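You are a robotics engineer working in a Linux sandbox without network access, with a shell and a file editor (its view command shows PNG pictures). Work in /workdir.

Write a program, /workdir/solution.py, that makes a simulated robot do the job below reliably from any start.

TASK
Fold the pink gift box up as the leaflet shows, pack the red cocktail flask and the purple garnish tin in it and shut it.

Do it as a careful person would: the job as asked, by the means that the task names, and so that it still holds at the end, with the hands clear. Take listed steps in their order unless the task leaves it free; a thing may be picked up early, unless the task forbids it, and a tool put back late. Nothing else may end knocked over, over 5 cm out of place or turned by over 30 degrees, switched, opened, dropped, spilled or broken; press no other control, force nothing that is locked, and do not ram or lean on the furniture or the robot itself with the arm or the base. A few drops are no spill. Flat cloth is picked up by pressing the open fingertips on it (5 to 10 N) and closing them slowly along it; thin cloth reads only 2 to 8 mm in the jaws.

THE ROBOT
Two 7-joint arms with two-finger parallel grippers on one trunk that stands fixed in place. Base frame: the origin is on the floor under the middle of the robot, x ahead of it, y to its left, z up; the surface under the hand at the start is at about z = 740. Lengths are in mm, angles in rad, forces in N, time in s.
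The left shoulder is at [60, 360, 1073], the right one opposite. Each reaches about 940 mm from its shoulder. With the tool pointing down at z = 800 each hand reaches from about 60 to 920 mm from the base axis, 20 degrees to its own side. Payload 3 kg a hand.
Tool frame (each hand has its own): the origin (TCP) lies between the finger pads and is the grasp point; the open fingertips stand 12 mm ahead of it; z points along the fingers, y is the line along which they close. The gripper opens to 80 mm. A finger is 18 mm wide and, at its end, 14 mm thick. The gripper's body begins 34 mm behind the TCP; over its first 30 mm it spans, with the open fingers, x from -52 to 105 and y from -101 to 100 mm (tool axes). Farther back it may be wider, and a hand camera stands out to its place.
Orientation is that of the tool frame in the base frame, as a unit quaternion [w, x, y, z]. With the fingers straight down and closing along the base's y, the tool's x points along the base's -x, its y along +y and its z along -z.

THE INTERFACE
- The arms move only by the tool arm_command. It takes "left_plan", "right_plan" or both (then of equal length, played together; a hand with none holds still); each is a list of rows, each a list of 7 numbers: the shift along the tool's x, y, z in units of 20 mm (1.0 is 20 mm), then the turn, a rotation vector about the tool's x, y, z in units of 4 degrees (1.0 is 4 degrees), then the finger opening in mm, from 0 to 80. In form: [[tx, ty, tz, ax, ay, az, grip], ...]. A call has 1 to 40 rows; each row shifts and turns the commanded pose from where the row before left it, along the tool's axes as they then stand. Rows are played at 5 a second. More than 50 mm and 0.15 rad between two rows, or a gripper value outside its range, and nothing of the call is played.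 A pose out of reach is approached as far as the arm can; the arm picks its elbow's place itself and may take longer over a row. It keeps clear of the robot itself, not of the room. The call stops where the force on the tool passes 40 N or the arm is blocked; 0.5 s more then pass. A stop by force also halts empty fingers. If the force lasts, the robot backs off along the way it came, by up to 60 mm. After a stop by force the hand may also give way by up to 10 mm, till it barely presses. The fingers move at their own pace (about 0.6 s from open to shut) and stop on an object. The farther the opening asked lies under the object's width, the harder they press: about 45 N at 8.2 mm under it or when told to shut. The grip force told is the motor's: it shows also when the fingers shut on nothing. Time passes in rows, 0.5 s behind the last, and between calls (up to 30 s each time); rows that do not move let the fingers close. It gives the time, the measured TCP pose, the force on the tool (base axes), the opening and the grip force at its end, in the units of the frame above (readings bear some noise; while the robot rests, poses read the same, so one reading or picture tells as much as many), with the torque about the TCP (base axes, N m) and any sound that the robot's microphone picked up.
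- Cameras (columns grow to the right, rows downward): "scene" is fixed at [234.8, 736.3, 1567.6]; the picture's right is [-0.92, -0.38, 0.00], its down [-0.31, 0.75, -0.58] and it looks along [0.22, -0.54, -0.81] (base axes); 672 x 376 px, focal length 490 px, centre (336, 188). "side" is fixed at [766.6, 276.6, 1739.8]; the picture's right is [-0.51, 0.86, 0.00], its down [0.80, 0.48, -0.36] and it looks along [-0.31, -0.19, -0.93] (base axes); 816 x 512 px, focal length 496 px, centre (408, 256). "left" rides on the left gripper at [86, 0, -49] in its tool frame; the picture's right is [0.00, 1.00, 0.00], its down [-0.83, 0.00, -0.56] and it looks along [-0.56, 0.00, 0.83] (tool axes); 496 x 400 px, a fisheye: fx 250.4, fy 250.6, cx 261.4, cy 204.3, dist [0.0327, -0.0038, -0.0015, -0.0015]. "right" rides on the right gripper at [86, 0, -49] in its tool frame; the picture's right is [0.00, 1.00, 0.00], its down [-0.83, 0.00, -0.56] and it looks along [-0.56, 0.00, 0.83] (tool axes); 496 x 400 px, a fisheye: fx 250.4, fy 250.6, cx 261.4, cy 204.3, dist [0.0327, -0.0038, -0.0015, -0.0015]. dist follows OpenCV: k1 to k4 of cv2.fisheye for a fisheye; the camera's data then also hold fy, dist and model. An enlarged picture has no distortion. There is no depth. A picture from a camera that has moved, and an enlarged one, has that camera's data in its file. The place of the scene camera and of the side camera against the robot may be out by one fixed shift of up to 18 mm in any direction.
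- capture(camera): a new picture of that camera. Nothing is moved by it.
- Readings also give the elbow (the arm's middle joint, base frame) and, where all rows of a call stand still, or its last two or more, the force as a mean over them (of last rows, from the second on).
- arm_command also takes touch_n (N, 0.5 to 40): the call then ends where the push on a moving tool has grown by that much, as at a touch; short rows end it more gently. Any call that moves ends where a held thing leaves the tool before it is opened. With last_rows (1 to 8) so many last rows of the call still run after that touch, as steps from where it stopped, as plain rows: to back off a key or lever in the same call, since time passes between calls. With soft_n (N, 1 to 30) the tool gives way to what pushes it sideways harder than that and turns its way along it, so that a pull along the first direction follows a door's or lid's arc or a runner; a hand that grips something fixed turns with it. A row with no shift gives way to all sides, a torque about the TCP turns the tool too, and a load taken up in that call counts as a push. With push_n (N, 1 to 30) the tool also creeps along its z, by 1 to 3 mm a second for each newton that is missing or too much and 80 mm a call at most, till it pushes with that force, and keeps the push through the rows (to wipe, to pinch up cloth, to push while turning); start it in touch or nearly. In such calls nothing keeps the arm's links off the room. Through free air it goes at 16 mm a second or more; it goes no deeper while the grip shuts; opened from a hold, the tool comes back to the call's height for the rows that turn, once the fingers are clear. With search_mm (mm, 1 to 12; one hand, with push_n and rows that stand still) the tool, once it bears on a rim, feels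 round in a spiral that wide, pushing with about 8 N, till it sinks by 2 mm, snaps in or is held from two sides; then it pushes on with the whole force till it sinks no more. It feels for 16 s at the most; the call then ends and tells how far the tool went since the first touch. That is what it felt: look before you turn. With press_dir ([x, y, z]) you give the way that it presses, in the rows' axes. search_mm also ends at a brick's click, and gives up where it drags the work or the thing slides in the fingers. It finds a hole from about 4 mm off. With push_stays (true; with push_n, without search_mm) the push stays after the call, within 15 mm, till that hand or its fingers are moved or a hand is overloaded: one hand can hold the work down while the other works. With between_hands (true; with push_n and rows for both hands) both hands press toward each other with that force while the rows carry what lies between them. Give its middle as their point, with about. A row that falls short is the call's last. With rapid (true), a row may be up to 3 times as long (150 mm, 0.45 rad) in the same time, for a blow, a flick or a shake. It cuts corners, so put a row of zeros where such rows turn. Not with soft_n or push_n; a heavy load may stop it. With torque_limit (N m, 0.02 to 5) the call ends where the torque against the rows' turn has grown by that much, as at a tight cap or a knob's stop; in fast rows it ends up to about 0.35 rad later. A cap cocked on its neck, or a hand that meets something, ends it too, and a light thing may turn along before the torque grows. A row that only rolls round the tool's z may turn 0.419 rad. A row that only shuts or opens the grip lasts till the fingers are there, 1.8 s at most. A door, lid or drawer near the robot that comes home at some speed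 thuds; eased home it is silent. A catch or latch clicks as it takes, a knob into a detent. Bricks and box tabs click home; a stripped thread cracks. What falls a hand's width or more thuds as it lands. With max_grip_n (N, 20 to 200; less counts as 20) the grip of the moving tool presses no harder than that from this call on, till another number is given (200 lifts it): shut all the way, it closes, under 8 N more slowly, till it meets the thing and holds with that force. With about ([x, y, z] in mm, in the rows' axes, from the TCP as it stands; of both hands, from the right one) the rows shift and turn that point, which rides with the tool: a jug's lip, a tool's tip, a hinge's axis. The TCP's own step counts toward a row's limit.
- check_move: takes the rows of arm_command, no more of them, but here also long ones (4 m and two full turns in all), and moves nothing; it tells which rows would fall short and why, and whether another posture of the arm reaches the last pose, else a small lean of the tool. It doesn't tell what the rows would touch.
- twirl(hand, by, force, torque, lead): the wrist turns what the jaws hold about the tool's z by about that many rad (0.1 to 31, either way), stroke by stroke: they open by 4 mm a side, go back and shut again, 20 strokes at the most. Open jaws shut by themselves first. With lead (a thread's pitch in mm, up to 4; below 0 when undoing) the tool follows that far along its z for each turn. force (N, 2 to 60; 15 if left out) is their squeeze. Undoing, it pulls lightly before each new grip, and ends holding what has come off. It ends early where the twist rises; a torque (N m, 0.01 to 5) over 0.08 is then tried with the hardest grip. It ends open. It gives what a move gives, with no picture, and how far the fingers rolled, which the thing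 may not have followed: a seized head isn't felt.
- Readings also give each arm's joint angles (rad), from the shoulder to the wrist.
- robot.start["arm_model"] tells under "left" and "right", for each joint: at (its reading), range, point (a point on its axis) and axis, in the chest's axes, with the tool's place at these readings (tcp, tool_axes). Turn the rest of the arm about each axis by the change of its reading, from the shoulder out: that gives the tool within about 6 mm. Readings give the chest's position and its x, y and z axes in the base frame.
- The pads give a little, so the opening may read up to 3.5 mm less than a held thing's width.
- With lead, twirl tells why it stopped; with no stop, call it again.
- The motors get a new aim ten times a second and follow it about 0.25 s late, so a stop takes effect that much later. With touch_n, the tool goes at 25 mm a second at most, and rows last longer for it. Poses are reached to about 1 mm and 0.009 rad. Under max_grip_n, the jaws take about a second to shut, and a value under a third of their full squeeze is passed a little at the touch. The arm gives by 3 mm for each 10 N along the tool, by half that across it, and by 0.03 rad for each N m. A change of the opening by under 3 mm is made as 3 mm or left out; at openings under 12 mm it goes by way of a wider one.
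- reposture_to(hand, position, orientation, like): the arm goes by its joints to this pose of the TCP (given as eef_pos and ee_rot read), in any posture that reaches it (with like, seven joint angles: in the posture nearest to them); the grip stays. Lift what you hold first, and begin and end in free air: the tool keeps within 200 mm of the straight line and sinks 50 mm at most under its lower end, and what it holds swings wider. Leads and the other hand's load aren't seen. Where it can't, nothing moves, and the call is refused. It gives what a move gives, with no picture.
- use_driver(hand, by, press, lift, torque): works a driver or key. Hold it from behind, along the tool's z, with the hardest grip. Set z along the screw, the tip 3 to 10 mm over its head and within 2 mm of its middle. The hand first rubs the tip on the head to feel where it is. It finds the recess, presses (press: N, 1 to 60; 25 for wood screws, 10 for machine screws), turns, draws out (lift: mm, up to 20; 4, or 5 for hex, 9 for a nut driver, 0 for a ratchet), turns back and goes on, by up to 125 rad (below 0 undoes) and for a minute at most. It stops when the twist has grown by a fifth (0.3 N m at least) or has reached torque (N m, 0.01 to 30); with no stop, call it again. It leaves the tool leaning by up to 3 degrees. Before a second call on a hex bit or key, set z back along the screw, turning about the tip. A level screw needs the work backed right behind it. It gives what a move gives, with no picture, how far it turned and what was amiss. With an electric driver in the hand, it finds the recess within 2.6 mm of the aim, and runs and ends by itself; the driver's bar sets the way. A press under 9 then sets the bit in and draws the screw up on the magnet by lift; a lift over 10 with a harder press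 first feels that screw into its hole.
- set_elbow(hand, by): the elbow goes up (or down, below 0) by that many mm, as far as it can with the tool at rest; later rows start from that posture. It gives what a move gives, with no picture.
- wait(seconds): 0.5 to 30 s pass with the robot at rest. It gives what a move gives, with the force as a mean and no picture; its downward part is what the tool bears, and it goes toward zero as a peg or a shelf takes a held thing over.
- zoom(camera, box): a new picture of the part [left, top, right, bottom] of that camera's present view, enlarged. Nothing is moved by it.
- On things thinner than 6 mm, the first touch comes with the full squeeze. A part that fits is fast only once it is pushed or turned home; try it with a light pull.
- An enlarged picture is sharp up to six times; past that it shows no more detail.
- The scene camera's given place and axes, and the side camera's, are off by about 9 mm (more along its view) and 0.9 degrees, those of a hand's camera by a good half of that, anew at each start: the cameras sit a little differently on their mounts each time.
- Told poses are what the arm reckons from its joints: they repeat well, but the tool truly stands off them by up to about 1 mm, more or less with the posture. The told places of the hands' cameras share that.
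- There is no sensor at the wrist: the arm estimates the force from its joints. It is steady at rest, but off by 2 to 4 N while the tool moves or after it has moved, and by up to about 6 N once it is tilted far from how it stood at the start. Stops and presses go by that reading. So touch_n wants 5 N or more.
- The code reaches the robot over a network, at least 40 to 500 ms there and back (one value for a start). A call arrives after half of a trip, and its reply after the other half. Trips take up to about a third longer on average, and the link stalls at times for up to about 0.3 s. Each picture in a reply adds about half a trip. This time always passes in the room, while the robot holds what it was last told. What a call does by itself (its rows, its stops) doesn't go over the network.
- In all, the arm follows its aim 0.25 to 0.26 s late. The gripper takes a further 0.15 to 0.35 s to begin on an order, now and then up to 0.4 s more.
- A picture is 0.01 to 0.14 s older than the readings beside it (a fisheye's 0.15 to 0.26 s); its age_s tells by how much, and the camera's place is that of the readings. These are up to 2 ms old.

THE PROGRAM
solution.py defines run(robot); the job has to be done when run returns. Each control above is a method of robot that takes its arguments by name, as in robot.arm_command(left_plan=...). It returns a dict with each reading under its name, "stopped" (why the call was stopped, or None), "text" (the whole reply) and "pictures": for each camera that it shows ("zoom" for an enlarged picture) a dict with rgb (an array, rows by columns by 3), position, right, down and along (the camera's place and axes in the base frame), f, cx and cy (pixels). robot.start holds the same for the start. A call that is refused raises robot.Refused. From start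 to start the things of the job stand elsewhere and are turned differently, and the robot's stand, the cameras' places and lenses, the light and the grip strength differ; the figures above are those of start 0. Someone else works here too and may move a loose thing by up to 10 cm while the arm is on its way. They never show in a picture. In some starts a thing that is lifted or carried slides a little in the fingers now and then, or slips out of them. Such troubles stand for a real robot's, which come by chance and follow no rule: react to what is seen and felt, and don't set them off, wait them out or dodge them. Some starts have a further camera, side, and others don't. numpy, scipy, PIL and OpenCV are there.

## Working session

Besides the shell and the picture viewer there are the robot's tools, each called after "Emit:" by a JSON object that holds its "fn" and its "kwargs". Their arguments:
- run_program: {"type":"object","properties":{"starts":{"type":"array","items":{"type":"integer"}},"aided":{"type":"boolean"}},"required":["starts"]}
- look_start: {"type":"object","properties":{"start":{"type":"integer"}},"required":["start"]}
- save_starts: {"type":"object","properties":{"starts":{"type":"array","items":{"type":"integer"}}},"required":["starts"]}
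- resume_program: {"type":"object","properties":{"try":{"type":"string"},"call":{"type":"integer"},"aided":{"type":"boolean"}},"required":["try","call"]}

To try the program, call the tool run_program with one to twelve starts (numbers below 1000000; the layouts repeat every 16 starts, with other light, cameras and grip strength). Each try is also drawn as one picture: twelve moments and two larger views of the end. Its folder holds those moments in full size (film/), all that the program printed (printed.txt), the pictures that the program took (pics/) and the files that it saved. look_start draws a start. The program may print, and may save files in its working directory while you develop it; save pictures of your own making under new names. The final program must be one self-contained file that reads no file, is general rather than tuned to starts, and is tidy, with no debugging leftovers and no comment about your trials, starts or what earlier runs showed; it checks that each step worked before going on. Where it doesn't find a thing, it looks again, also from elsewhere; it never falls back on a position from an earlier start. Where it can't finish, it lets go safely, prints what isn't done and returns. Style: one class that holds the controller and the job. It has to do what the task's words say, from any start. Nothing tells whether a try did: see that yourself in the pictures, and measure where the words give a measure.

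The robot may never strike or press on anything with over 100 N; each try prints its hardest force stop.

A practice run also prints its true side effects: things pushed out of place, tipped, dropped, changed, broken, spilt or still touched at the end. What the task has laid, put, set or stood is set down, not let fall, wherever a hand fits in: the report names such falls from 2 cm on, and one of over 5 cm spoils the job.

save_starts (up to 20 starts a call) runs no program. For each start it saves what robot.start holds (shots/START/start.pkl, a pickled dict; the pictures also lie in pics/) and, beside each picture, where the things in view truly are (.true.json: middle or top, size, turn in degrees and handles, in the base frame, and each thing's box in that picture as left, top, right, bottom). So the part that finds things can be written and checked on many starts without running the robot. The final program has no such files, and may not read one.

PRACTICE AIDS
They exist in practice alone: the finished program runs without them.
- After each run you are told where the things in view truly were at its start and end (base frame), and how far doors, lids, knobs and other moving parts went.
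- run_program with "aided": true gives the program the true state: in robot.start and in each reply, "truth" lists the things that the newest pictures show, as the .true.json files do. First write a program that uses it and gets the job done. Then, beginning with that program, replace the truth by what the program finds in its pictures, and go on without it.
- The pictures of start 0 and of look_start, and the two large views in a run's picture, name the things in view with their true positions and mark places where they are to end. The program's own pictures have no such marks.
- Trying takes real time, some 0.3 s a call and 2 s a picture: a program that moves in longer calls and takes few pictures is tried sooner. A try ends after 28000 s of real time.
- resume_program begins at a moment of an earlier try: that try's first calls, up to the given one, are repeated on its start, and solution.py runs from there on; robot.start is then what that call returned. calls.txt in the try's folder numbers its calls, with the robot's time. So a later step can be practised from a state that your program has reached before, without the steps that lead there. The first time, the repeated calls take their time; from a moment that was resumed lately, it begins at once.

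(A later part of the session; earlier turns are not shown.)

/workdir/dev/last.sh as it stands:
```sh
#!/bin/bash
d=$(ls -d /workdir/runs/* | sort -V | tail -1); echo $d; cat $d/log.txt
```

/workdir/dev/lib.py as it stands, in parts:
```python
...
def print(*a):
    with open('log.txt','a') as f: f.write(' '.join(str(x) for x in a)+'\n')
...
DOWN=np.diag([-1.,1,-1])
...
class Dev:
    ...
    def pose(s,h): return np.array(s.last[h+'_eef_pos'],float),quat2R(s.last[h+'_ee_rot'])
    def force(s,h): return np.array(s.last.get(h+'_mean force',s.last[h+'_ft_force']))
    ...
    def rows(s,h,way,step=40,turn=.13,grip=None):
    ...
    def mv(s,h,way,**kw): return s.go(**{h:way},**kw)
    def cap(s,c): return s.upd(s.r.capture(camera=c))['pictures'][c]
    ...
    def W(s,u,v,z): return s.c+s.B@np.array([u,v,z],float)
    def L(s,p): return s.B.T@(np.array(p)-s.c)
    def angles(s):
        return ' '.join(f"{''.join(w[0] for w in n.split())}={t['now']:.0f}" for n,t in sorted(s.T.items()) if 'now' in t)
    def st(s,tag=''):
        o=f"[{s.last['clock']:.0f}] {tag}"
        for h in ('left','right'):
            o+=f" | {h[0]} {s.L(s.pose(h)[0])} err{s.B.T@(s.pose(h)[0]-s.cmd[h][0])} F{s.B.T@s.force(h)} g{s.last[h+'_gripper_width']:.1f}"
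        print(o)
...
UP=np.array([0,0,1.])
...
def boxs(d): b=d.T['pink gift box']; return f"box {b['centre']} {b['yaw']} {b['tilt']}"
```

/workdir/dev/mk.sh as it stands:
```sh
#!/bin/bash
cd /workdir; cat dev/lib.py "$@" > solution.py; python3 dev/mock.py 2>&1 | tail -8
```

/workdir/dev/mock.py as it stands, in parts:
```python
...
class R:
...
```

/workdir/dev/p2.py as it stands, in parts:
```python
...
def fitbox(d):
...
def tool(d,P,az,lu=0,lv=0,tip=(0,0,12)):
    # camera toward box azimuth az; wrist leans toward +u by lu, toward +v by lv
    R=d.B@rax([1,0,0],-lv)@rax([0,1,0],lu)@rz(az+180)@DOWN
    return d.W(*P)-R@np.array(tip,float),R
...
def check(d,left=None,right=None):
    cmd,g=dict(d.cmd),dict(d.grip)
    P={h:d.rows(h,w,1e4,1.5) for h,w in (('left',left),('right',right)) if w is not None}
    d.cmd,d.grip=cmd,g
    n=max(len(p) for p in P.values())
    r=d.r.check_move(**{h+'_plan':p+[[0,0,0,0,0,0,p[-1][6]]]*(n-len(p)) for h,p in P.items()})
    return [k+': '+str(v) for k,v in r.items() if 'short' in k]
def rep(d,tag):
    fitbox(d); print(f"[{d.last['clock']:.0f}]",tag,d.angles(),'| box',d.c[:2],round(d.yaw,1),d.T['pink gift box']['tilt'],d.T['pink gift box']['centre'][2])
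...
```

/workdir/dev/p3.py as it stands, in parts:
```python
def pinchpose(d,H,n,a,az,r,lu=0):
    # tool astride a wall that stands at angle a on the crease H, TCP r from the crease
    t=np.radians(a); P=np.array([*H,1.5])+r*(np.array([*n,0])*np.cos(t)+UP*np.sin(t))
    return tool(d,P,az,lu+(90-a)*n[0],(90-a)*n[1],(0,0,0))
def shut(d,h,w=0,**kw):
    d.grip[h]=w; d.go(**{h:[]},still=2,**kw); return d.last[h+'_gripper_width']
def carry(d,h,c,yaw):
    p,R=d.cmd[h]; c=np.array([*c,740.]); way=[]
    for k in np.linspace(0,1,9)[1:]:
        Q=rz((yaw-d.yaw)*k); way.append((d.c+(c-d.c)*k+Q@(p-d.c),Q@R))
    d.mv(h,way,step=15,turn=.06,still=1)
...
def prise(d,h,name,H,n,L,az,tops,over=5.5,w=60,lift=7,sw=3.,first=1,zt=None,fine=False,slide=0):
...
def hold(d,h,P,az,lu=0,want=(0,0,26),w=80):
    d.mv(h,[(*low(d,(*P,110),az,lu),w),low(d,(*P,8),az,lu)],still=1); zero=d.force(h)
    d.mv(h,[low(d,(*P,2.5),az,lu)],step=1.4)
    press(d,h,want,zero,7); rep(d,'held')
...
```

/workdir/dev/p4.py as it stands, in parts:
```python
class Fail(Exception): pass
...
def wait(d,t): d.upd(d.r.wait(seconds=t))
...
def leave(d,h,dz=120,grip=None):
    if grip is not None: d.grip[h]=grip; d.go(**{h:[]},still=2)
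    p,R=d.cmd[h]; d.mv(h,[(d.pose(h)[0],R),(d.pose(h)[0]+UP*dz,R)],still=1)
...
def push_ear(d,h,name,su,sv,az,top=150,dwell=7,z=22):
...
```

Emit:
{"fn": "run_program", "kwargs": {"starts": [10], "aided": true}}

```text
start 10: the program ran to its end; ended at 85 s after 39 calls; force stops 0; side effects: gift box right side is still touched; gift box left side is still touched; picture: runs/023_start10/film.png
truly, at the start (base frame, mm): pink gift box middle [651.0, 149.0, 741.0], turned -165.0 degrees; red cocktail flask middle [637.0, -246.0, 749.0], turned -106.0 degrees; pink gift box inside top [651.0, 147.0, 743.0], turned -165.0 degrees; purple garnish tin middle [806.0, -267.0, 748.0], turned 112.0 degrees; pink gift box right front ear middle [524.0, 226.0, 741.0], turned to -0.0 degrees (shut 90.0, open 0.0); pink gift box wall top middle [615.0, 282.0, 741.0], turned to -0.0 degrees (shut 90.0, open 0.0); pink gift box front wall middle [623.0, 253.0, 741.0], turned to -0.0 degrees (shut 90.0, open 0.0); pink gift box inner wall middle [607.0, 311.0, 741.0], turned to -0.0 degrees (shut 90.0, open 0.0); pink gift box right side middle [551.0, 122.0, 741.0], turned to -0.0 degrees (shut 90.0, open 0.0); pink gift box left front ear middle [723.0, 279.0, 741.0], turned to -0.0 degrees (shut 90.0, open 0.0); pink gift box right lid wing middle [617.0, -82.0, 741.0], turned to 0.0 degrees (shut 90.0, open 0.0); pink gift box lid flap middle [731.0, -150.0, 741.0], turned to 0.0 degrees (shut 90.0, open 0.0); pink gift box left side middle [751.0, 176.0, 741.0], turned to -0.0 degrees (shut 90.0, open 0.0); pink gift box right back ear middle [579.0, 18.0, 741.0], turned to 0.0 degrees (shut 90.0, open 0.0); pink gift box lid middle [706.0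, -55.0, 741.0], turned to 0.0 degrees (shut 90.0, open 0.0); pink gift box back wall middle [679.0, 44.0, 741.0], turned to -0.0 degrees (shut 90.0, open 0.0)
truly, at the end (base frame, mm): pink gift box middle [681.0, 155.0, 759.0], turned -165.0 degrees; red cocktail flask middle [637.0, -246.0, 749.0], turned -106.0 degrees; pink gift box inside top [681.0, 153.0, 760.0], turned -165.0 degrees; purple garnish tin middle [806.0, -267.0, 748.0], turned 112.0 degrees; pink gift box left side middle [777.0, 181.0, 783.0], turned to 1.2 degrees (shut 90.0, open 0.0); pink gift box right side middle [595.0, 131.0, 764.0], turned to 69.9 degrees (shut 90.0, open 0.0); pink gift box right back ear middle [623.0, 28.0, 763.0], turned to -0.1 degrees (shut 90.0, open 0.0); pink gift box left front ear middle [749.0, 285.0, 783.0], turned to 0.0 degrees (shut 90.0, open 0.0); pink gift box back wall middle [709.0, 50.0, 760.0], turned to 4.1 degrees (shut 90.0, open 0.0); pink gift box left back ear middle [806.0, 77.0, 782.0], turned to 0.1 degrees (shut 90.0, open 0.0); pink gift box right front ear middle [566.0, 235.0, 764.0], turned to -0.1 degrees (shut 90.0, open 0.0); pink gift box front wall middle [652.0, 259.0, 760.0], turned to 1.9 degrees (shut 90.0, open 0.0); pink gift box right lid wing middle [647.0, -76.0, 749.0], turned to 1.0 degrees (shut 90.0, open 0.0); pink gift box wall top middle [644.0, 288.0, 761.0], turned to 0.0 degrees (shut 90.0, open 0.0); pink gift box lid middle [734.0, -49.0, 769.0], turned to 1.2 degrees (shut 90.0, open 0.0); pink gift box inner wall middle [636.0, 316.0, 762.0], turned to 0.0 degrees (shut 90.0, open 0.0)
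truly, parts that move: pink gift box right front ear turns from 90 (shut) to 0 (open) degrees: -0 at the start, -0.1 to -0 on the way, -0.1 at the end; pink gift box wall top turns from 90 (shut) to 0 (open) degrees: -0 at the start, -0 to -0 on the way, 0 at the end; pink gift box front wall turns from 90 (shut) to 0 (open) degrees: -0 at the start, -0 to 1.9 on the way, 1.9 at the end; pink gift box inner wall turns from 90 (shut) to 0 (open) degrees: -0 at the start, -0 to -0 on the way, 0 at the end; pink gift box right side turns from 90 (shut) to 0 (open) degrees: -0 at the start, -0 to 80.4 on the way, 69.9 at the end; pink gift box left front ear turns from 90 (shut) to 0 (open) degrees: -0 at the start, -0 to -0 on the way, 0 at the end; pink gift box right lid wing turns from 90 (shut) to 0 (open) degrees: 0 at the start, 0 to 1 on the way, 1 at the end; pink gift box lid flap turns from 90 (shut) to 0 (open) degrees: 0 at the start, 0 to 0 on the way, 0 at the end
```

```bash
cd /workdir && dev/last.sh
```

```text
/workdir/runs/023_start10
[0] start bw=-0 fw=-0 iw=-0 lfe=-0 ls=-0 l=0 lf=0 rbe=0 rfe=-0 rlw=0 rs=-0 wt=-0 | box [651.  148.9] 105.1 0 741.0
   press 6 [ 2.7 -1.7 11.5] [ 0.9 -1.4  6.7] [651.0, 149.0, 741.0]
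   press 12.8 [ 2.5  0.7 21. ] [ 1.5 -3.2 13.4] [651.0, 149.0, 741.0]
   press 14.8 [ 3.8 -1.  25. ] [ 1.7 -3.7 15.3] [651.0, 149.0, 741.0]
[12] held bw=0 fw=-0 iw=-0 lbe=0 lfe=0 llw=0 ls=0 l=-0 lf=0 rbe=0 rfe=-0 rlw=0 rs=0 wt=-0 | box [651.  148.9] 105.1 0 741.0
right side table 0.7 [-0.9  1.5  4.6] edge [51.7  1. ] [0.9 9.7 1.1]
    49.0 [34.3 35.4] [34.5 35.2] [0.6 9.7 3.3] [652.0, 149.0, 741.0]
   top 82 got 80.4 [0.8 2.3 4. ] rest 44.3 box [652.0, 149.0, 741.0] -165.0 0
[30]   rest bw=0 fw=0 iw=-0 lbe=0 lfe=-0 llw=0 ls=0 l=-0 lf=0 rbe=0 rfe=-0 rlw=0 rs=44 wt=-0 | box [652.2 148.9] 104.6 0 741.0
grab 0.0 25.5
[44] grabbed bw=-0 fw=0 iw=0 lbe=0 lfe=0 llw=0 ls=0 l=0 lf=0 rbe=0 rfe=-0 rlw=0 rs=44 wt=0 | box [657.  149.1] 104.3 0 741.0
[46] carried bw=-0 fw=0 iw=0 lbe=0 lfe=0 llw=0 ls=0 l=0 lf=0 rbe=0 rfe=-0 rlw=0 rs=43 wt=0 | box [657.  149.3] 104.2 0 741.0
[49] over bw=-0 fw=0 iw=0 lbe=0 lfe=0 llw=0 ls=0 l=0 lf=0 rbe=0 rfe=-0 rlw=0 rs=42 wt=0 | box [660.1 147.9] 104.2 0 741.0
[63] left bw=-0 fw=0 iw=0 lbe=0 lfe=0 llw=0 ls=0 l=0 lf=0 rbe=0 rfe=-0 rlw=0 rs=42 wt=0 | box [660.1 147.9] 104.2 0 741.0
0 20 []
0 40 []
-8 20 []
-8 40 []
grab 7.0 35.1
[73] grabbed bw=0 fw=-0 iw=0 lbe=0 lfe=0 llw=0 ls=0 l=-0 lf=0 rbe=0 rfe=-0 rlw=0 rs=57 wt=0 | box [687.2 153.3] 103.3 0 741.0
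   press 6 [-3.8  5.8 24.1] [ 1.  -1.8 13.3] [687.0, 153.0, 741.0]
[75] clamped bw=0 fw=-0 iw=0 lbe=0 lfe=0 llw=0 ls=0 l=-0 lf=0 rbe=0 rfe=-0 rlw=0 rs=56 wt=0 | box [687.3 153.3] 103.2 0 741.0
left side table 0.6 [1.9 2.  3.8] edge [51.9  2.9] [ 2.9 -8.9 -1.4]
    1.2 [41.9 41.9] [43.  41.9] [  4.6 -27.8   4.5] [681.0, 155.0, 759.0]
FAIL prise
```

```bash
cd /workdir
cat > dev/p5.py <<'E'
SIDE={1:'right side',-1:'left side'}
def grab(d,h,u,az,sv=1,r=47,lu=0,w=34,a=None):
    fitbox(d); a=a or d.T[SIDE[sv]]['now']; t=max(a,56.); ra,rt=np.radians([a,t])
    off=45*np.cos(ra)-45*np.sin(ra)/np.tan(rt)
    H=(u,sv*(76.5+off)); n=(0,sv); p,R=pinchpose(d,H,n,t,az,r,lu)
    d.mv(h,[(p-R[:,2]*40+UP*50,R,w),(p-R[:,2]*35,R),(p,R)],still=1); zero=d.force(h)
    shut(d,h); print('grab',a,d.last[h+'_gripper_width'],d.last[h+'_finger_force'],d.B.T@(d.force(h)-zero),'expect',d.W(0,sv*off,0)[:2]); d.c=d.W(0,sv*off,0); print(boxs(d),d.angles())
    return t,zero
def letgo(d,h,w=30,back=35,up=70):
    shut(d,h,w); p,R=d.cmd[h]; d.mv(h,[(p-R[:,2]*back,R),(p-R[:,2]*back+UP*up,R)])
def swing(d,h,u,az,a0,a1,sv=1,r=47,lu=0):
    d.mv(h,[pinchpose(d,(u,sv*76.5),(0,sv),a,az,r,lu) for a in np.linspace(a0,a1,int(abs(a1-a0)/6)+2)[1:]],still=1)
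def ok(d,**k):
    c=check(d,**k); return '.' if not c else ('A' if 'other arm' in str(c) else 'R')
E
cat > dev/e12.py <<'E'
def s1(d):
    d.mv('left',[([450,380,1000],DOWN)])
    hold(d,'right',(-30,-52),0,-35)
    prise(d,'left','right side',(20,76.5),(0,1),53,90,(82,4))
    d.mv('left',[tool(d,(120,150,200),90)])
    leave(d,'right'); d.mv('right',[([450,-250,1000],DOWN)])
def s2(d):
    grab(d,'left',0,0)
    carry(d,'left',(550,190),90); rep(d,'carried')
    letgo(d,'left'); d.mv('left',[tool(d,(150,0,220),90)]); d.cap('left'); rep(d,'left')
def scan(d):
    for az,lu,lv,v0 in ((180,-12,0,56),(180,-5,0,56),(0,-12,0,56),(90,0,0,55),(90,-15,0,55),(90,0,6,55),(90,-15,6,55)):
        o=''
        for u0 in (0,-20,-40):
            for uw in (10,30,45):
                Rw=[tool(d,(u0,v0,120),az,lu,lv),tool(d,(u0,v0,3),az,lu,lv)]
                for v,z in ((-135,0),(-100,35),(-86,35)):
                    o+=ok(d,right=Rw,left=[d.cmd['left']]*2+[tool(d,(uw+60,-140,100),90),tool(d,(uw,-135,0),90),tool(d,(uw,v,z),90)])
                o+=' '
            o+='| '
        print(az,lu,lv,o)
def run(robot):
    d=Dev(robot); d.cap('left'); rep(d,'start')
    try: s1(d); s2(d); scan(d)
    except Fail as e: print('FAIL',e)
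E
dev/mk.sh dev/p2.py dev/p3.py dev/p4.py dev/p5.py dev/e12.py
```

```text
mock ok 10 25
```

Emit:
{"fn": "run_program", "kwargs": {"starts": [10], "aided": true}}

```text
start 10: the program ran to its end; ended at 71 s after 214 calls; force stops 0; side effects: none; picture: runs/024_start10/film.png
truly, at the start (base frame, mm): pink gift box middle [651.0, 149.0, 741.0], turned -165.0 degrees; red cocktail flask middle [637.0, -246.0, 749.0], turned -106.0 degrees; pink gift box inside top [651.0, 147.0, 743.0], turned -165.0 degrees; purple garnish tin middle [806.0, -267.0, 748.0], turned 112.0 degrees; pink gift box right front ear middle [524.0, 226.0, 741.0], turned to -0.0 degrees (shut 90.0, open 0.0); pink gift box wall top middle [615.0, 282.0, 741.0], turned to -0.0 degrees (shut 90.0, open 0.0); pink gift box front wall middle [623.0, 253.0, 741.0], turned to -0.0 degrees (shut 90.0, open 0.0); pink gift box inner wall middle [607.0, 311.0, 741.0], turned to -0.0 degrees (shut 90.0, open 0.0); pink gift box right side middle [551.0, 122.0, 741.0], turned to -0.0 degrees (shut 90.0, open 0.0); pink gift box left front ear middle [723.0, 279.0, 741.0], turned to -0.0 degrees (shut 90.0, open 0.0); pink gift box right lid wing middle [617.0, -82.0, 741.0], turned to 0.0 degrees (shut 90.0, open 0.0); pink gift box lid flap middle [731.0, -150.0, 741.0], turned to 0.0 degrees (shut 90.0, open 0.0); pink gift box left side middle [751.0, 176.0, 741.0], turned to -0.0 degrees (shut 90.0, open 0.0); pink gift box right back ear middle [579.0, 18.0, 741.0], turned to 0.0 degrees (shut 90.0, open 0.0); pink gift box lid middle [706.0, -55.0, 741.0], turned to 0.0 degrees (shut 90.0, open 0.0); pink gift box back wall middle [679.0, 44.0, 741.0], turned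 to -0.0 degrees (shut 90.0, open 0.0)
truly, at the end (base frame, mm): pink gift box middle [558.0, 188.0, 741.0], turned -180.0 degrees; red cocktail flask middle [637.0, -246.0, 749.0], turned -106.0 degrees; pink gift box inside top [558.0, 187.0, 743.0], turned -180.0 degrees; purple garnish tin middle [806.0, -267.0, 748.0], turned 112.0 degrees; pink gift box wall top middle [557.0, 326.0, 742.0], turned to -0.0 degrees (shut 90.0, open 0.0); pink gift box inner wall middle [557.0, 356.0, 742.0], turned to -0.0 degrees (shut 90.0, open 0.0); pink gift box front wall middle [557.0, 297.0, 742.0], turned to 0.1 degrees (shut 90.0, open 0.0); pink gift box right front ear middle [462.0, 296.0, 760.0], turned to 0.0 degrees (shut 90.0, open 0.0); pink gift box left front ear middle [661.0, 296.0, 742.0], turned to 0.0 degrees (shut 90.0, open 0.0); pink gift box right side middle [462.0, 188.0, 760.0], turned to 43.9 degrees (shut 90.0, open 0.0); pink gift box left side middle [661.0, 188.0, 742.0], turned to 0.0 degrees (shut 90.0, open 0.0); pink gift box lid flap middle [558.0, -121.0, 741.0], turned to 0.0 degrees (shut 90.0, open 0.0); pink gift box right lid wing middle [465.0, -26.0, 742.0], turned to 0.0 degrees (shut 90.0, open 0.0); pink gift box back wall middle [558.0, 80.0, 742.0], turned to 0.0 degrees (shut 90.0, open 0.0); pink gift box right back ear middle [462.0, 81.0, 760.0], turned to 0.1 degrees (shut 90.0, open 0.0); pink gift box left back ear middle [661.0, 81.0, 742.0], turned to 0.1 degrees (shut 90.0, open 0.0)
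truly, parts that move: pink gift box right front ear turns from 90 (shut) to 0 (open) degrees: -0 at the start, -0 to -0 on the way, 0 at the end; pink gift box wall top turns from 90 (shut) to 0 (open) degrees: -0 at the start, -0 to -0 on the way, -0 at the end; pink gift box front wall turns from 90 (shut) to 0 (open) degrees: -0 at the start, -0 to 0.1 on the way, 0.1 at the end; pink gift box inner wall turns from 90 (shut) to 0 (open) degrees: -0 at the start, -0 to -0 on the way, -0 at the end; pink gift box right side turns from 90 (shut) to 0 (open) degrees: -0 at the start, -0 to 79.6 on the way, 43.9 at the end; pink gift box left front ear turns from 90 (shut) to 0 (open) degrees: -0 at the start, -0 to -0 on the way, 0 at the end; pink gift box right lid wing turns from 90 (shut) to 0 (open) degrees: 0 at the start, 0 to 0 on the way, 0 at the end; pink gift box lid flap turns from 90 (shut) to 0 (open) degrees: 0 at the start, 0 to 0 on the way, 0 at the end
```

```bash
cd /workdir && dev/last.sh | tail -n +7; grep -c . runs/024*/calls.txt; grep -v check_move runs/024*/calls.txt | tail -4 | cut -c1-150
```

```text
right side table 0.5 [2.  2.6 4.4] edge [52.1  0.5] [-0.6  8.2  1.4]
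    46.2 [35.5 36.2] [35.7 36. ] [ 0.4 13.   7.8] [653.0, 148.0, 741.0]
   top 82 got 79.5 [-0.1  2.1  3.2] rest 43.9 box [653.0, 148.0, 741.0] -165.0 0
[30]   rest bw=0 fw=0 iw=-0 lbe=0 lfe=-0 llw=0 ls=0 l=-0 lf=0 rbe=0 rfe=0 rlw=0 rs=44 wt=-0 | box [652.8 148.3] 104.6 0 741.0
grab 43.9 2.9 35.2 [ 0.5 -1.5  3.3] expect [641.  144.9]
box [651.0, 147.0, 741.0] -165.0 0 bw=0 fw=0 iw=-0 lbe=0 lfe=-0 llw=0 ls=0 l=-0 lf=0 rbe=0 rfe=0 rlw=0 rs=49 wt=-0
[45] carried bw=0 fw=0 iw=-0 lbe=0 lfe=0 llw=0 ls=0 l=-0 lf=0 rbe=0 rfe=0 rlw=0 rs=51 wt=-0 | box [558.9 188.3] 90.0 0 741.0
[52] left bw=0 fw=0 iw=-0 lbe=0 lfe=0 llw=0 ls=0 l=-0 lf=0 rbe=0 rfe=0 rlw=0 rs=44 wt=-0 | box [557.6 188.3] 90.1 0 741.0
180 -12 0 .AA ... ... | ... ... ... | ... ... ... | 
180 -5 0 AAA .AA .AA | AAA .AA ... | ..A ... ... | 
0 -12 0 .AA ... ... | ... ... ... | ... ... ... | 
90 0 0 .AA .AA .AA | .AA .AA .AA | .AA .AA ... | 
90 -15 0 ..A ... ... | ... ... ... | ... ... ... | 
90 0 6 ..A ..A ..A | ..A ..A ..A | ..A ... ... | 
90 -15 6 ... ... ... | ... ... ... | ... ... ... | 
214
22 47.2 s arm_command
23 48.6 s arm_command
24 51.8 s arm_command
25 51.9 s capture
```

```bash
cd /workdir && cat >> dev/p5.py <<'E'
def sweep(d,h,name,H,n,az,top,dwell,r=42,w=0,tipy=0):
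    # closed or half open fingers push a leaning panel over with their side
    fitbox(d); H=np.array([*H,0.]); N=np.array([*n,0.]); sx=-np.sign(tool(d,H,az)[1][:,0]@d.B@N); a0=d.T[name]['now']; L=53
    def at(x,z): return tool(d,H+N*x+UP*z,az,0,0,(8.8*sx,0,12))
    def over(a): t=np.radians(a); return at(r*np.cos(t)+1.4*np.sin(t),1.5+r*np.sin(t)-1.4*np.cos(t))
    x0=L*np.cos(np.radians(a0))+8; z0=min(30,L*np.sin(np.radians(a0))-10)
    d.mv(h,[(*at(x0,90),w),at(x0,z0)])
    d.mv(h,[at(x0-16,z0+2),at(12,36)]+[over(a) for a in np.arange(95,top+1,5)],step=8); a=d.T[name]['now']; F=d.B.T@d.force(h); wait(d,dwell)
    d.mv(h,[over(a) for a in np.arange(top,95,-15)]+[at(25,38),at(30,100)],step=14); print('   top',top,'got',a,F,'rest',d.T[name]['now'],boxs(d))
E
cat > dev/e13.py <<'E'
def s3(d):
    hold(d,'right',(-25,50),0,-12,w=16)
    prise(d,'left','left side',(30,-76.5),(0,-1),53,90,(85,2),w=40,first=-1)
    d.mv('left',[tool(d,(150,-60,200),90)])
    leave(d,'right'); d.mv('right',[tool(d,(-80,130,160),90)]); d.cap('right'); rep(d,'both')
def s4(d):
    t,z=grab(d,'right',-40,180)
    swing(d,'right',-40,180,t,127); rep(d,'over'); wait(d,8)
    swing(d,'right',-40,180,127,90); rep(d,'back')
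    swing(d,'right',-40,180,90,90,r=45); rep(d,'down'); d.st()
    sweep(d,'left','left side',(30,-76.5),(0,-1),90,135,8)
def s5(d):
    push_ear(d,'left','left front ear',1,-1,0)
    push_ear(d,'left','right front ear',1,1,0)
def run(robot):
    d=Dev(robot); d.cap('left'); rep(d,'start')
    try: s3(d); s4(d); s5(d)
    except Fail as e: print('FAIL',e)
E
dev/mk.sh dev/p2.py dev/p3.py dev/p4.py dev/p5.py dev/e13.py
```

```text
mock ok 9 22
```

Emit:
{"fn": "resume_program", "kwargs": {"try": "024_start10", "call": 25, "aided": true}}

```text
start 10: the program ran to its end; ended at 148 s after 34 calls; force stops 1, the hardest at 48 N; side effects: gift box right side is still touched; gift box right front ear is still touched; picture: runs/025_start10/film.png
truly, at the start (base frame, mm): pink gift box middle [651.0, 149.0, 741.0], turned -165.0 degrees; red cocktail flask middle [637.0, -246.0, 749.0], turned -106.0 degrees; pink gift box inside top [651.0, 147.0, 743.0], turned -165.0 degrees; purple garnish tin middle [806.0, -267.0, 748.0], turned 112.0 degrees; pink gift box right front ear middle [524.0, 226.0, 741.0], turned to -0.0 degrees (shut 90.0, open 0.0); pink gift box wall top middle [615.0, 282.0, 741.0], turned to -0.0 degrees (shut 90.0, open 0.0); pink gift box front wall middle [623.0, 253.0, 741.0], turned to -0.0 degrees (shut 90.0, open 0.0); pink gift box inner wall middle [607.0, 311.0, 741.0], turned to -0.0 degrees (shut 90.0, open 0.0); pink gift box right side middle [551.0, 122.0, 741.0], turned to -0.0 degrees (shut 90.0, open 0.0); pink gift box left front ear middle [723.0, 279.0, 741.0], turned to -0.0 degrees (shut 90.0, open 0.0); pink gift box right lid wing middle [617.0, -82.0, 741.0], turned to 0.0 degrees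 (shut 90.0, open 0.0); pink gift box lid flap middle [731.0, -150.0, 741.0], turned to 0.0 degrees (shut 90.0, open 0.0); pink gift box left side middle [751.0, 176.0, 741.0], turned to -0.0 degrees (shut 90.0, open 0.0); pink gift box right back ear middle [579.0, 18.0, 741.0], turned to 0.0 degrees (shut 90.0, open 0.0); pink gift box lid middle [706.0, -55.0, 741.0], turned to 0.0 degrees (shut 90.0, open 0.0); pink gift box back wall middle [679.0, 44.0, 741.0], turned to -0.0 degrees (shut 90.0, open 0.0)
truly, at the end (base frame, mm): pink gift box middle [560.0, 174.0, 742.0], turned 178.0 degrees; red cocktail flask middle [637.0, -246.0, 749.0], turned -106.0 degrees; pink gift box inside top [560.0, 173.0, 743.0], turned 178.0 degrees; purple garnish tin middle [806.0, -267.0, 748.0], turned 112.0 degrees; pink gift box right front ear middle [516.0, 255.0, 768.0], turned to 87.9 degrees (shut 90.0, open 0.0); pink gift box right side middle [484.0, 177.0, 768.0], turned to 89.7 degrees (shut 90.0, open 0.0); pink gift box front wall middle [564.0, 283.0, 742.0], turned to 0.0 degrees (shut 90.0, open 0.0); pink gift box right back ear middle [480.0, 69.0, 768.0], turned to -1.2 degrees (shut 90.0, open 0.0); pink gift box wall top middle [565.0, 312.0, 742.0], turned to 0.5 degrees (shut 90.0, open 0.0); pink gift box inner wall middle [566.0, 342.0, 743.0], turned to 1.1 degrees (shut 90.0, open 0.0); pink gift box back wall middle [557.0, 66.0, 742.0], turned to 0.1 degrees (shut 90.0, open 0.0); pink gift box left front ear middle [645.0, 279.0, 768.0], turned to 1.1 degrees (shut 90.0, open 0.0); pink gift box left side middle [642.0, 172.0, 768.0], turned to 79.5 degrees (shut 90.0, open 0.0); pink gift box left back ear middle [639.0, 64.0, 767.0],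 turned to -1.3 degrees (shut 90.0, open 0.0); pink gift box right lid wing middle [461.0, -37.0, 742.0], turned to 0.9 degrees (shut 90.0, open 0.0); pink gift box lid middle [553.0, -37.0, 742.0], turned to -0.0 degrees (shut 90.0, open 0.0)
truly, parts that move: pink gift box right front ear turns from 90 (shut) to 0 (open) degrees: -0 at the start, -0 to 87.9 on the way, 87.9 at the end; pink gift box wall top turns from 90 (shut) to 0 (open) degrees: -0 at the start, -0 to 0.5 on the way, 0.5 at the end; pink gift box front wall turns from 90 (shut) to 0 (open) degrees: -0 at the start, -0 to 0.1 on the way, 0 at the end; pink gift box inner wall turns from 90 (shut) to 0 (open) degrees: -0 at the start, -0 to 1.2 on the way, 1.1 at the end; pink gift box right side turns from 90 (shut) to 0 (open) degrees: -0 at the start, -0 to 126.9 on the way, 89.7 at the end; pink gift box left front ear turns from 90 (shut) to 0 (open) degrees: -0 at the start, -1.5 to 3.6 on the way, 1.1 at the end; pink gift box right lid wing turns from 90 (shut) to 0 (open) degrees: 0 at the start, 0 to 0.9 on the way, 0.9 at the end; pink gift box lid flap turns from 90 (shut) to 0 (open) degrees: 0 at the start, 0 to 0 on the way, 0 at the end
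```

```bash
cd /workdir && dev/last.sh
```

```text
/workdir/runs/025_start10
[52] start bw=0 fw=0 iw=-0 lbe=0 lfe=0 ls=0 lf=0 rbe=0 rfe=0 rlw=0 rs=44 wt=-0 | box [557.6 188.3] 90.1 0 741.0
   press 6 [2.6 0.1 8.9] [ 0.3 -4.1  6.8] [558.0, 188.0, 741.0]
   press 14 [ 1.2  0.4 22.6] [ 2.  -5.5 14.6] [558.0, 188.0, 741.0]
[62] held bw=0 fw=0 iw=-0 lbe=0 lfe=0 ls=0 l=-0 lf=0 rbe=0 rfe=0 rlw=0 rs=44 wt=-0 | box [557.7 188.3] 90.2 0 741.0
  NOTE the left forearm leant on something, up to 12 N
left side table 0.6 [0.6 0.2 2.9] edge [51.1  2.3] [ 1.4 -8.5  0.8]
    49.5 [33.1 35.9] [33.5 35.7] [ 1.1 -8.2  1.7] [556.0, 189.0, 741.0]
   top 85 got 82.4 [ 0.4 -3.8  2.4] rest 43.9 box [556.0, 189.0, 741.0] -179.0 0
[80]   rest bw=0 fw=0 iw=-0 lbe=0 lfe=0 ls=44 l=-0 lf=0 rbe=0 rfe=0 rlw=0 rs=44 wt=-0 | box [555.9 189. ] 90.8 0 741.0
[86] both bw=0 fw=0 iw=-0 lbe=0 lfe=0 ls=44 l=-0 lf=0 rbe=0 rfe=0 rlw=0 rs=44 wt=-0 | box [556.1 188.5] 90.9 0 741.0
grab 43.9 2.6 34.7 [-0.  -1.1  2.9] expect [544.8 188.3]
box [555.0, 189.0, 741.0] -179.0 0 bw=0 fw=0 iw=-0 lbe=0 lfe=0 ls=44 l=-0 lf=0 rbe=0 rfe=0 rlw=0 rs=52 wt=-0
[95] over bw=0 fw=0 iw=-0 lbe=0 lfe=0 ls=43 l=-0 lf=0 rbe=0 rfe=0 rlw=0 rs=126 wt=-0 | box [547.3 188.3] 90.9 0 741.0
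[106] back bw=0 fw=0 iw=-0 lbe=0 lfe=0 ls=43 l=-0 lf=0 rbe=0 rfe=0 rlw=0 rs=91 wt=-0 | box [549.3 189.6] 90.4 0 741.0
[107] down bw=0 fw=0 iw=-0 lbe=0 lfe=0 ls=43 l=-0 lf=0 rbe=0 rfe=0 rlw=0 rs=91 wt=-0 | box [551.4 191. ] 90.2 0 741.0
[107]  | l [147.9 -61.9 211.8] err[-0.7  1.  -0.2] F[ 0.7  0.2 -0.5] g40.3 | r [-41.2  76.   54. ] err[ 0.5 -2.5  7.5] F[-5.4  3.9 14.8] g2.2
   top 135 got 134.8 [ 1.1 -3.5  1.5] rest 79.8 box [552.0, 192.0, 741.0] -180.0 0
[143] left front ear got -0.5 bw=0 fw=0 iw=1 lbe=-1 lfe=1 ls=80 l=-0 lf=0 rbe=-1 rfe=0 rlw=1 rs=110 wt=0 | box [535.7 190.3] 90.7 0 741.0
  STOP stopped in row 13 (left hand): the force on the tool passed its limit at 48 N (the readings are from after the stop); the commanded pose is now the measured one
FAIL stopped in row 13 (left hand): the force on the tool passed its limit at 48 N (the readings are from after the stop); the commanded pose is now the measured one
```

View /workdir/runs/025_start10/film.png

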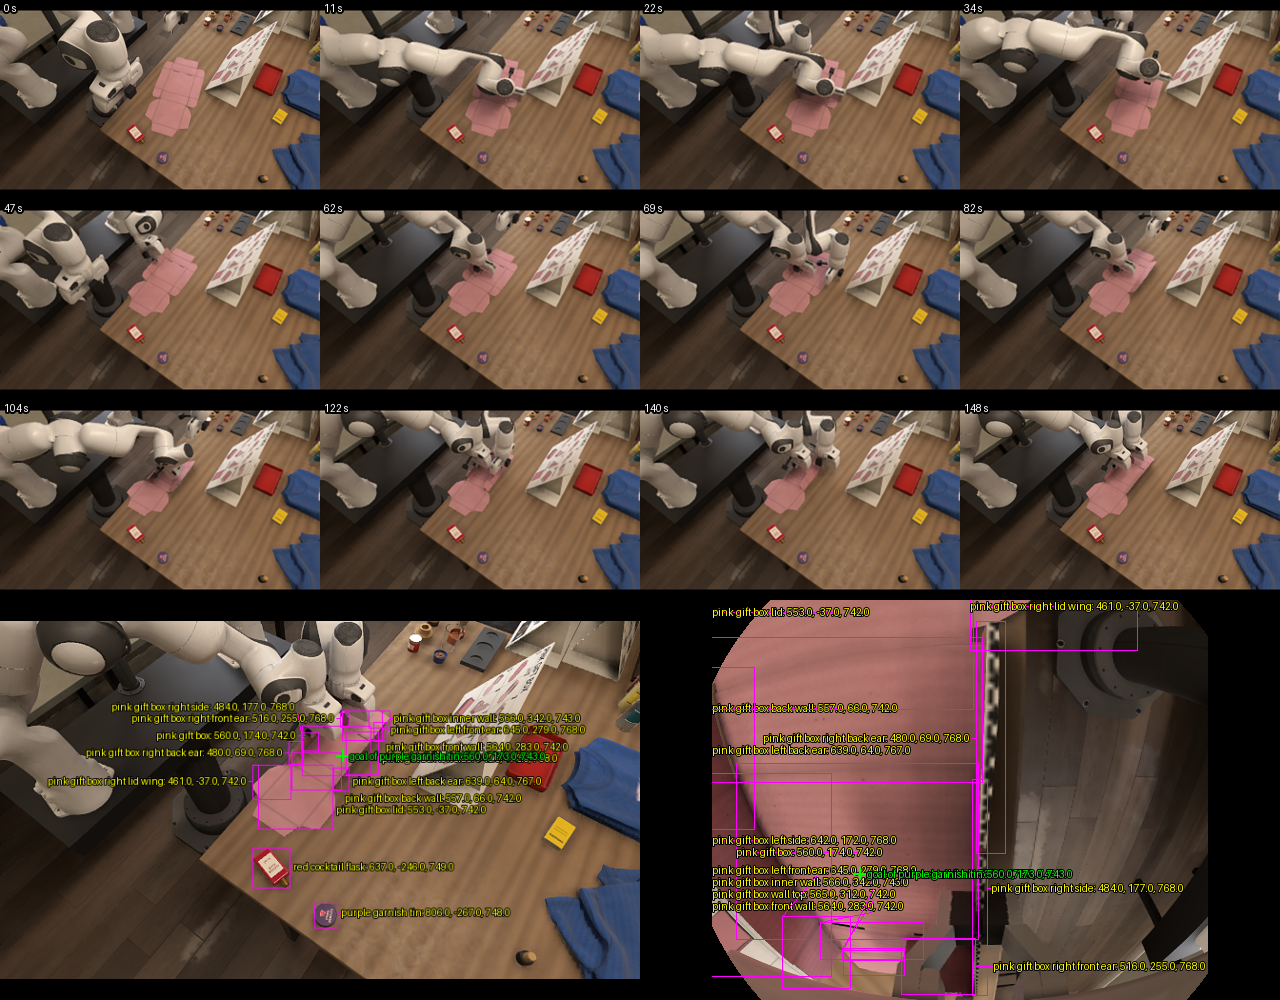

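```bash
cd /workdir && tail -16 runs/025*/calls.txt | tr '\n' ';'; cat runs/025*/printed.txt | head; cat > dev/e14.py <<'E'
def ear_steps(d,h,name,su,sv,az,angs,z=22):
    fitbox(d); a=np.radians(d.T['right side' if sv>0 else 'left side']['now']); H=np.array([78.2*su,sv*(76.5+35/np.tan(a)),z]); R=tool(d,H,az)[1]
    def at(a,gap=0):
        t=np.radians(a); e=np.array([su*np.cos(t),-sv*np.sin(t),0]); n=np.array([su*np.sin(t),sv*np.cos(t),0]); m=R.T@d.B@n
        return tool(d,H+e*38+n*(1.4+gap+8.8*abs(m[0])+14.3*abs(m[1])),az)
    p,R=at(0,8); d.mv(h,[(p+UP*70,R,0),(p,R)],still=1); z0=d.force(h); d.st()
    for a in angs:
        d.mv(h,[at(a)],step=6,still=1); print(a,'ear',d.T[name]['now'],'sides',d.T['left side']['now'],d.T['right side']['now'],d.B.T@(d.force(h)-z0),d.B.T@(d.pose(h)[0]-d.cmd[h][0]),boxs(d))
    d.mv(h,[at(a) for a in np.linspace(angs[-1],20,5)]); leave(d,h,70); rep(d,name)
def run(robot):
    d=Dev(robot); d.grip['right']=0; d.cap('left'); rep(d,'start')
    try:
        ear_steps(d,'left','right front ear',1,1,0,(0,10,20,35,50,65,80,90,100,110))
        ear_steps(d,'left','left front ear',1,-1,0,(0,10,20,35,50,65,80))
    except Fail as e: print('FAIL',e)
E
dev/mk.sh dev/p2.py dev/p3.py dev/p4.py dev/p5.py dev/e14.py
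```

```text
44 92.1 s arm_command;45 95.4 s arm_command;46 104.0 s wait;47 106.2 s arm_command;48 107.3 s arm_command;49 109.3 s arm_command;50 113.8 s arm_command;51 122.4 s wait;52 125.2 s arm_command;53 129.0 s arm_command;54 132.2 s arm_command;55 139.8 s wait;56 141.4 s arm_command;57 142.8 s arm_command;58 144.8 s arm_command;59 148.0 s arm_command;         ~~~~~~^^^^^^^^^^^^^^^
  File "/workdir/solution.py", line 39, in rows
    for q in s.interp(cur,(np.array(w[0],float),w[1]),step,turn):
             ~~~~~~~~^^^^^^^^^^^^^^^^^^^^^^^^^^^^^^^^^^^^^^^^^^^
  File "/workdir/solution.py", line 32, in interp
    n=max(1,int(np.ceil(max(np.linalg.norm(b[0]-a[0])/step,np.linalg.norm(rv)/turn)-1e-9)))
            ~~~^^^^^^^^^^^^^^^^^^^^^^^^^^^^^^^^^^^^^^^^^^^^^^^^^^^^^^^^^^^^^^^^^^^^^^^^^^^
ValueError: cannot convert float NaN to integer
```

Emit:
{"fn": "resume_program", "kwargs": {"try": "025_start10", "call": 52, "aided": true}}

```text
start 10: the program ran to its end; ended at 127 s after 2 calls; force stops 1, the hardest at 53 N; side effects: gift box right side is still touched; picture: runs/026_start10/film.png
truly, at the start (base frame, mm): pink gift box middle [651.0, 149.0, 741.0], turned -165.0 degrees; red cocktail flask middle [637.0, -246.0, 749.0], turned -106.0 degrees; pink gift box inside top [651.0, 147.0, 743.0], turned -165.0 degrees; purple garnish tin middle [806.0, -267.0, 748.0], turned 112.0 degrees; pink gift box right front ear middle [524.0, 226.0, 741.0], turned to -0.0 degrees (shut 90.0, open 0.0); pink gift box wall top middle [615.0, 282.0, 741.0], turned to -0.0 degrees (shut 90.0, open 0.0); pink gift box front wall middle [623.0, 253.0, 741.0], turned to -0.0 degrees (shut 90.0, open 0.0); pink gift box inner wall middle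 [607.0, 311.0, 741.0], turned to -0.0 degrees (shut 90.0, open 0.0); pink gift box right side middle [551.0, 122.0, 741.0], turned to -0.0 degrees (shut 90.0, open 0.0); pink gift box left front ear middle [723.0, 279.0, 741.0], turned to -0.0 degrees (shut 90.0, open 0.0); pink gift box right lid wing middle [617.0, -82.0, 741.0], turned to 0.0 degrees (shut 90.0, open 0.0); pink gift box lid flap middle [731.0, -150.0, 741.0], turned to 0.0 degrees (shut 90.0, open 0.0); pink gift box left side middle [751.0, 176.0, 741.0], turned to -0.0 degrees (shut 90.0, open 0.0); pink gift box right back ear middle [579.0, 18.0, 741.0], turned to 0.0 degrees (shut 90.0, open 0.0); pink gift box lid middle [706.0, -55.0, 741.0], turned to 0.0 degrees (shut 90.0, open 0.0); pink gift box back wall middle [679.0, 44.0, 741.0], turned to -0.0 degrees (shut 90.0, open 0.0)
truly, at the end (base frame, mm): pink gift box middle [539.0, 207.0, 742.0], turned -177.0 degrees; red cocktail flask middle [637.0, -246.0, 749.0], turned -106.0 degrees; pink gift box inside top [540.0, 206.0, 744.0], turned -177.0 degrees; purple garnish tin middle [806.0, -267.0, 748.0], turned 112.0 degrees; pink gift box right side middle [460.0, 202.0, 769.0], turned to 82.8 degrees (shut 90.0, open 0.0); pink gift box right back ear middle [466.0, 95.0, 768.0], turned to 0.0 degrees (shut 90.0, open 0.0); pink gift box left side middle [621.0, 212.0, 768.0], turned to 79.7 degrees (shut 90.0, open 0.0); pink gift box left front ear middle [615.0, 319.0, 769.0], turned to -1.4 degrees (shut 90.0, open 0.0); pink gift box back wall middle [546.0, 99.0, 741.0], turned to 0.5 degrees (shut 90.0, open 0.0); pink gift box front wall middle [533.0, 315.0, 743.0], turned to 0.2 degrees (shut 90.0, open 0.0); pink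 gift box right front ear middle [453.0, 310.0, 769.0], turned to 0.0 degrees (shut 90.0, open 0.0); pink gift box wall top middle [531.0, 345.0, 743.0], turned to -0.0 degrees (shut 90.0, open 0.0); pink gift box left back ear middle [628.0, 105.0, 767.0], turned to -1.4 degrees (shut 90.0, open 0.0); pink gift box inner wall middle [529.0, 375.0, 744.0], turned to -0.0 degrees (shut 90.0, open 0.0); pink gift box right lid wing middle [460.0, -12.0, 742.0], turned to 0.1 degrees (shut 90.0, open 0.0); pink gift box lid middle [552.0, -4.0, 742.0], turned to -0.0 degrees (shut 90.0, open 0.0)
truly, parts that move: pink gift box right front ear turns from 90 (shut) to 0 (open) degrees: -0 at the start, -0 to -0 on the way, 0 at the end; pink gift box wall top turns from 90 (shut) to 0 (open) degrees: -0 at the start, -0 to -0 on the way, -0 at the end; pink gift box front wall turns from 90 (shut) to 0 (open) degrees: -0 at the start, -0 to 0.2 on the way, 0.2 at the end; pink gift box inner wall turns from 90 (shut) to 0 (open) degrees: -0 at the start, -0 to -0 on the way, -0 at the end; pink gift box right side turns from 90 (shut) to 0 (open) degrees: -0 at the start, -0 to 126.9 on the way, 82.8 at the end; pink gift box left front ear turns from 90 (shut) to 0 (open) degrees: -0 at the start, -1.5 to -0 on the way, -1.4 at the end; pink gift box right lid wing turns from 90 (shut) to 0 (open) degrees: 0 at the start, 0 to 0.1 on the way, 0.1 at the end; pink gift box lid flap turns from 90 (shut) to 0 (open) degrees: 0 at the start, 0 to 0 on the way, 0 at the end
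```

```bash
cd /workdir && dev/last.sh
```

```text
/workdir/runs/026_start10
[125] start bw=0 fw=0 iw=-0 lbe=-1 lfe=-1 ls=80 l=-0 rbe=0 rfe=0 rlw=0 rs=90 wt=-0 | box [551.8 192. ] 90.4 0 741.0
  STOP stopped in row 6 (left hand): the force on the tool passed its limit at 53 N (the readings are from after the stop) (hand on the other arm); the commanded pose is now the measured one
  NOTE left hand out of reach, approached as far as the arm can: row 6 (row 6: the arm would meet the other arm; short by 11.0 mm and 0.07 rad)
FAIL stopped in row 6 (left hand): the force on the tool passed its limit at 53 N (the readings are from after the stop) (hand on the other arm); the commanded pose is now the measured one
```

```bash
cd /workdir && cat >> dev/p5.py <<'E'
def travel(d,h,goal,grip=None,z=130,out=200):
    # rise, go round by the hand's own side if the straight way is blocked, come down
    p,R=d.cmd[h]; top=740+z; up=(np.array([*p[:2],max(p[2],top)]),R); g=d.grip[h] if grip is None else grip
    over=(np.array([*goal[0][:2],max(goal[0][2],top)]),goal[1]); s=1 if h=='left' else -1
    def side(q):
        l=d.L(q[0]); return (d.W(s*max(s*l[0],out),l[1],l[2]),q[1])
    for way in ([up,(*over,g),goal],[up,(*side(up),g),side(over),over,goal]):
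        cmd,gr=dict(d.cmd),dict(d.grip); rows=d.rows(h,way,40,.14); d.cmd,d.grip=cmd,gr
        if len(rows)>40: rows=d.rows(h,way,100,.4); d.cmd,d.grip=cmd,gr
        r=d.r.check_move(**{h+'_plan':rows}); bad=[v for k,v in r.items() if 'short' in k]
        if not bad: return d.mv(h,way,turn=.14,still=1)
    raise Fail(f'no way {bad}')
E
sed -i "s/p,R=at(0,8); d.mv(h,\[(p+UP\*70,R,0),(p,R)\],still=1)/travel(d,h,at(0,8),0)/; s/np.tan(a)/np.tan(a+1e-2)/" dev/e14.py
python3 - <<'E'
s=open('/workdir/dev/e14.py').read()
s=s.replace("        ear_steps(d,'left','right front ear'","        d.mv('left',[tool(d,(200,-100,130),90),tool(d,(200,0,130),0)])\n        ear_steps(d,'left','right front ear'")
open('/workdir/dev/e14.py','w').write(s)
E
dev/mk.sh dev/p2.py dev/p3.py dev/p4.py dev/p5.py dev/e14.py
```

```text
mock ok 81 543
```

Emit:
{"fn": "resume_program", "kwargs": {"try": "025_start10", "call": 52, "aided": true}}

```text
start 10: the program ran to its end; ended at 162 s after 27 calls; force stops 0; side effects: gift box right side is still touched; picture: runs/027_start10/film.png
truly, at the start (base frame, mm): pink gift box middle [651.0, 149.0, 741.0], turned -165.0 degrees; red cocktail flask middle [637.0, -246.0, 749.0], turned -106.0 degrees; pink gift box inside top [651.0, 147.0, 743.0], turned -165.0 degrees; purple garnish tin middle [806.0, -267.0, 748.0], turned 112.0 degrees; pink gift box right front ear middle [524.0, 226.0, 741.0], turned to -0.0 degrees (shut 90.0, open 0.0); pink gift box wall top middle [615.0, 282.0, 741.0], turned to -0.0 degrees (shut 90.0, open 0.0); pink gift box front wall middle [623.0, 253.0, 741.0], turned to -0.0 degrees (shut 90.0, open 0.0); pink gift box inner wall middle [607.0, 311.0, 741.0], turned to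 -0.0 degrees (shut 90.0, open 0.0); pink gift box right side middle [551.0, 122.0, 741.0], turned to -0.0 degrees (shut 90.0, open 0.0); pink gift box left front ear middle [723.0, 279.0, 741.0], turned to -0.0 degrees (shut 90.0, open 0.0); pink gift box right lid wing middle [617.0, -82.0, 741.0], turned to 0.0 degrees (shut 90.0, open 0.0); pink gift box lid flap middle [731.0, -150.0, 741.0], turned to 0.0 degrees (shut 90.0, open 0.0); pink gift box left side middle [751.0, 176.0, 741.0], turned to -0.0 degrees (shut 90.0, open 0.0); pink gift box right back ear middle [579.0, 18.0, 741.0], turned to 0.0 degrees (shut 90.0, open 0.0); pink gift box lid middle [706.0, -55.0, 741.0], turned to 0.0 degrees (shut 90.0, open 0.0); pink gift box back wall middle [679.0, 44.0, 741.0], turned to -0.0 degrees (shut 90.0, open 0.0)
truly, at the end (base frame, mm): pink gift box middle [550.0, 191.0, 741.0], turned 180.0 degrees; red cocktail flask middle [637.0, -246.0, 749.0], turned -106.0 degrees; pink gift box inside top [550.0, 190.0, 743.0], turned 180.0 degrees; purple garnish tin middle [806.0, -267.0, 748.0], turned 112.0 degrees; pink gift box right side middle [475.0, 191.0, 768.0], turned to 91.6 degrees (shut 90.0, open 0.0); pink gift box right back ear middle [474.0, 84.0, 768.0], turned to -0.0 degrees (shut 90.0, open 0.0); pink gift box left front ear middle [631.0, 299.0, 768.0], turned to 1.2 degrees (shut 90.0, open 0.0); pink gift box back wall middle [550.0, 83.0, 742.0], turned to 0.2 degrees (shut 90.0, open 0.0); pink gift box front wall middle [550.0, 300.0, 742.0], turned to -0.0 degrees (shut 90.0, open 0.0); pink gift box right front ear middle [500.0, 283.0, 767.0], turned to 61.5 degrees (shut 90.0, open 0.0); pink gift box wall top middle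 [551.0, 329.0, 742.0], turned to 1.1 degrees (shut 90.0, open 0.0); pink gift box left side middle [631.0, 191.0, 768.0], turned to 79.9 degrees (shut 90.0, open 0.0); pink gift box inner wall middle [551.0, 359.0, 743.0], turned to 1.3 degrees (shut 90.0, open 0.0); pink gift box left back ear middle [632.0, 84.0, 767.0], turned to -1.4 degrees (shut 90.0, open 0.0); pink gift box right lid wing middle [458.0, -23.0, 742.0], turned to 1.1 degrees (shut 90.0, open 0.0); pink gift box lid middle [550.0, -20.0, 742.0], turned to -0.2 degrees (shut 90.0, open 0.0)
truly, parts that move: pink gift box right front ear turns from 90 (shut) to 0 (open) degrees: -0 at the start, -0 to 120.7 on the way, 61.5 at the end; pink gift box wall top turns from 90 (shut) to 0 (open) degrees: -0 at the start, -0 to 4.7 on the way, 1.1 at the end; pink gift box front wall turns from 90 (shut) to 0 (open) degrees: -0 at the start, -8.1 to 0.1 on the way, -0 at the end; pink gift box inner wall turns from 90 (shut) to 0 (open) degrees: -0 at the start, -0 to 1.5 on the way, 1.3 at the end; pink gift box right side turns from 90 (shut) to 0 (open) degrees: -0 at the start, -0 to 95.9 on the way, 91.6 at the end; pink gift box left front ear turns from 90 (shut) to 0 (open) degrees: -0 at the start, -1.4 to 12.7 on the way, 1.2 at the end; pink gift box right lid wing turns from 90 (shut) to 0 (open) degrees: 0 at the start, 0 to 1.1 on the way, 1.1 at the end; pink gift box lid flap turns from 90 (shut) to 0 (open) degrees: 0 at the start, 0 to 0 on the way, 0 at the end
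```

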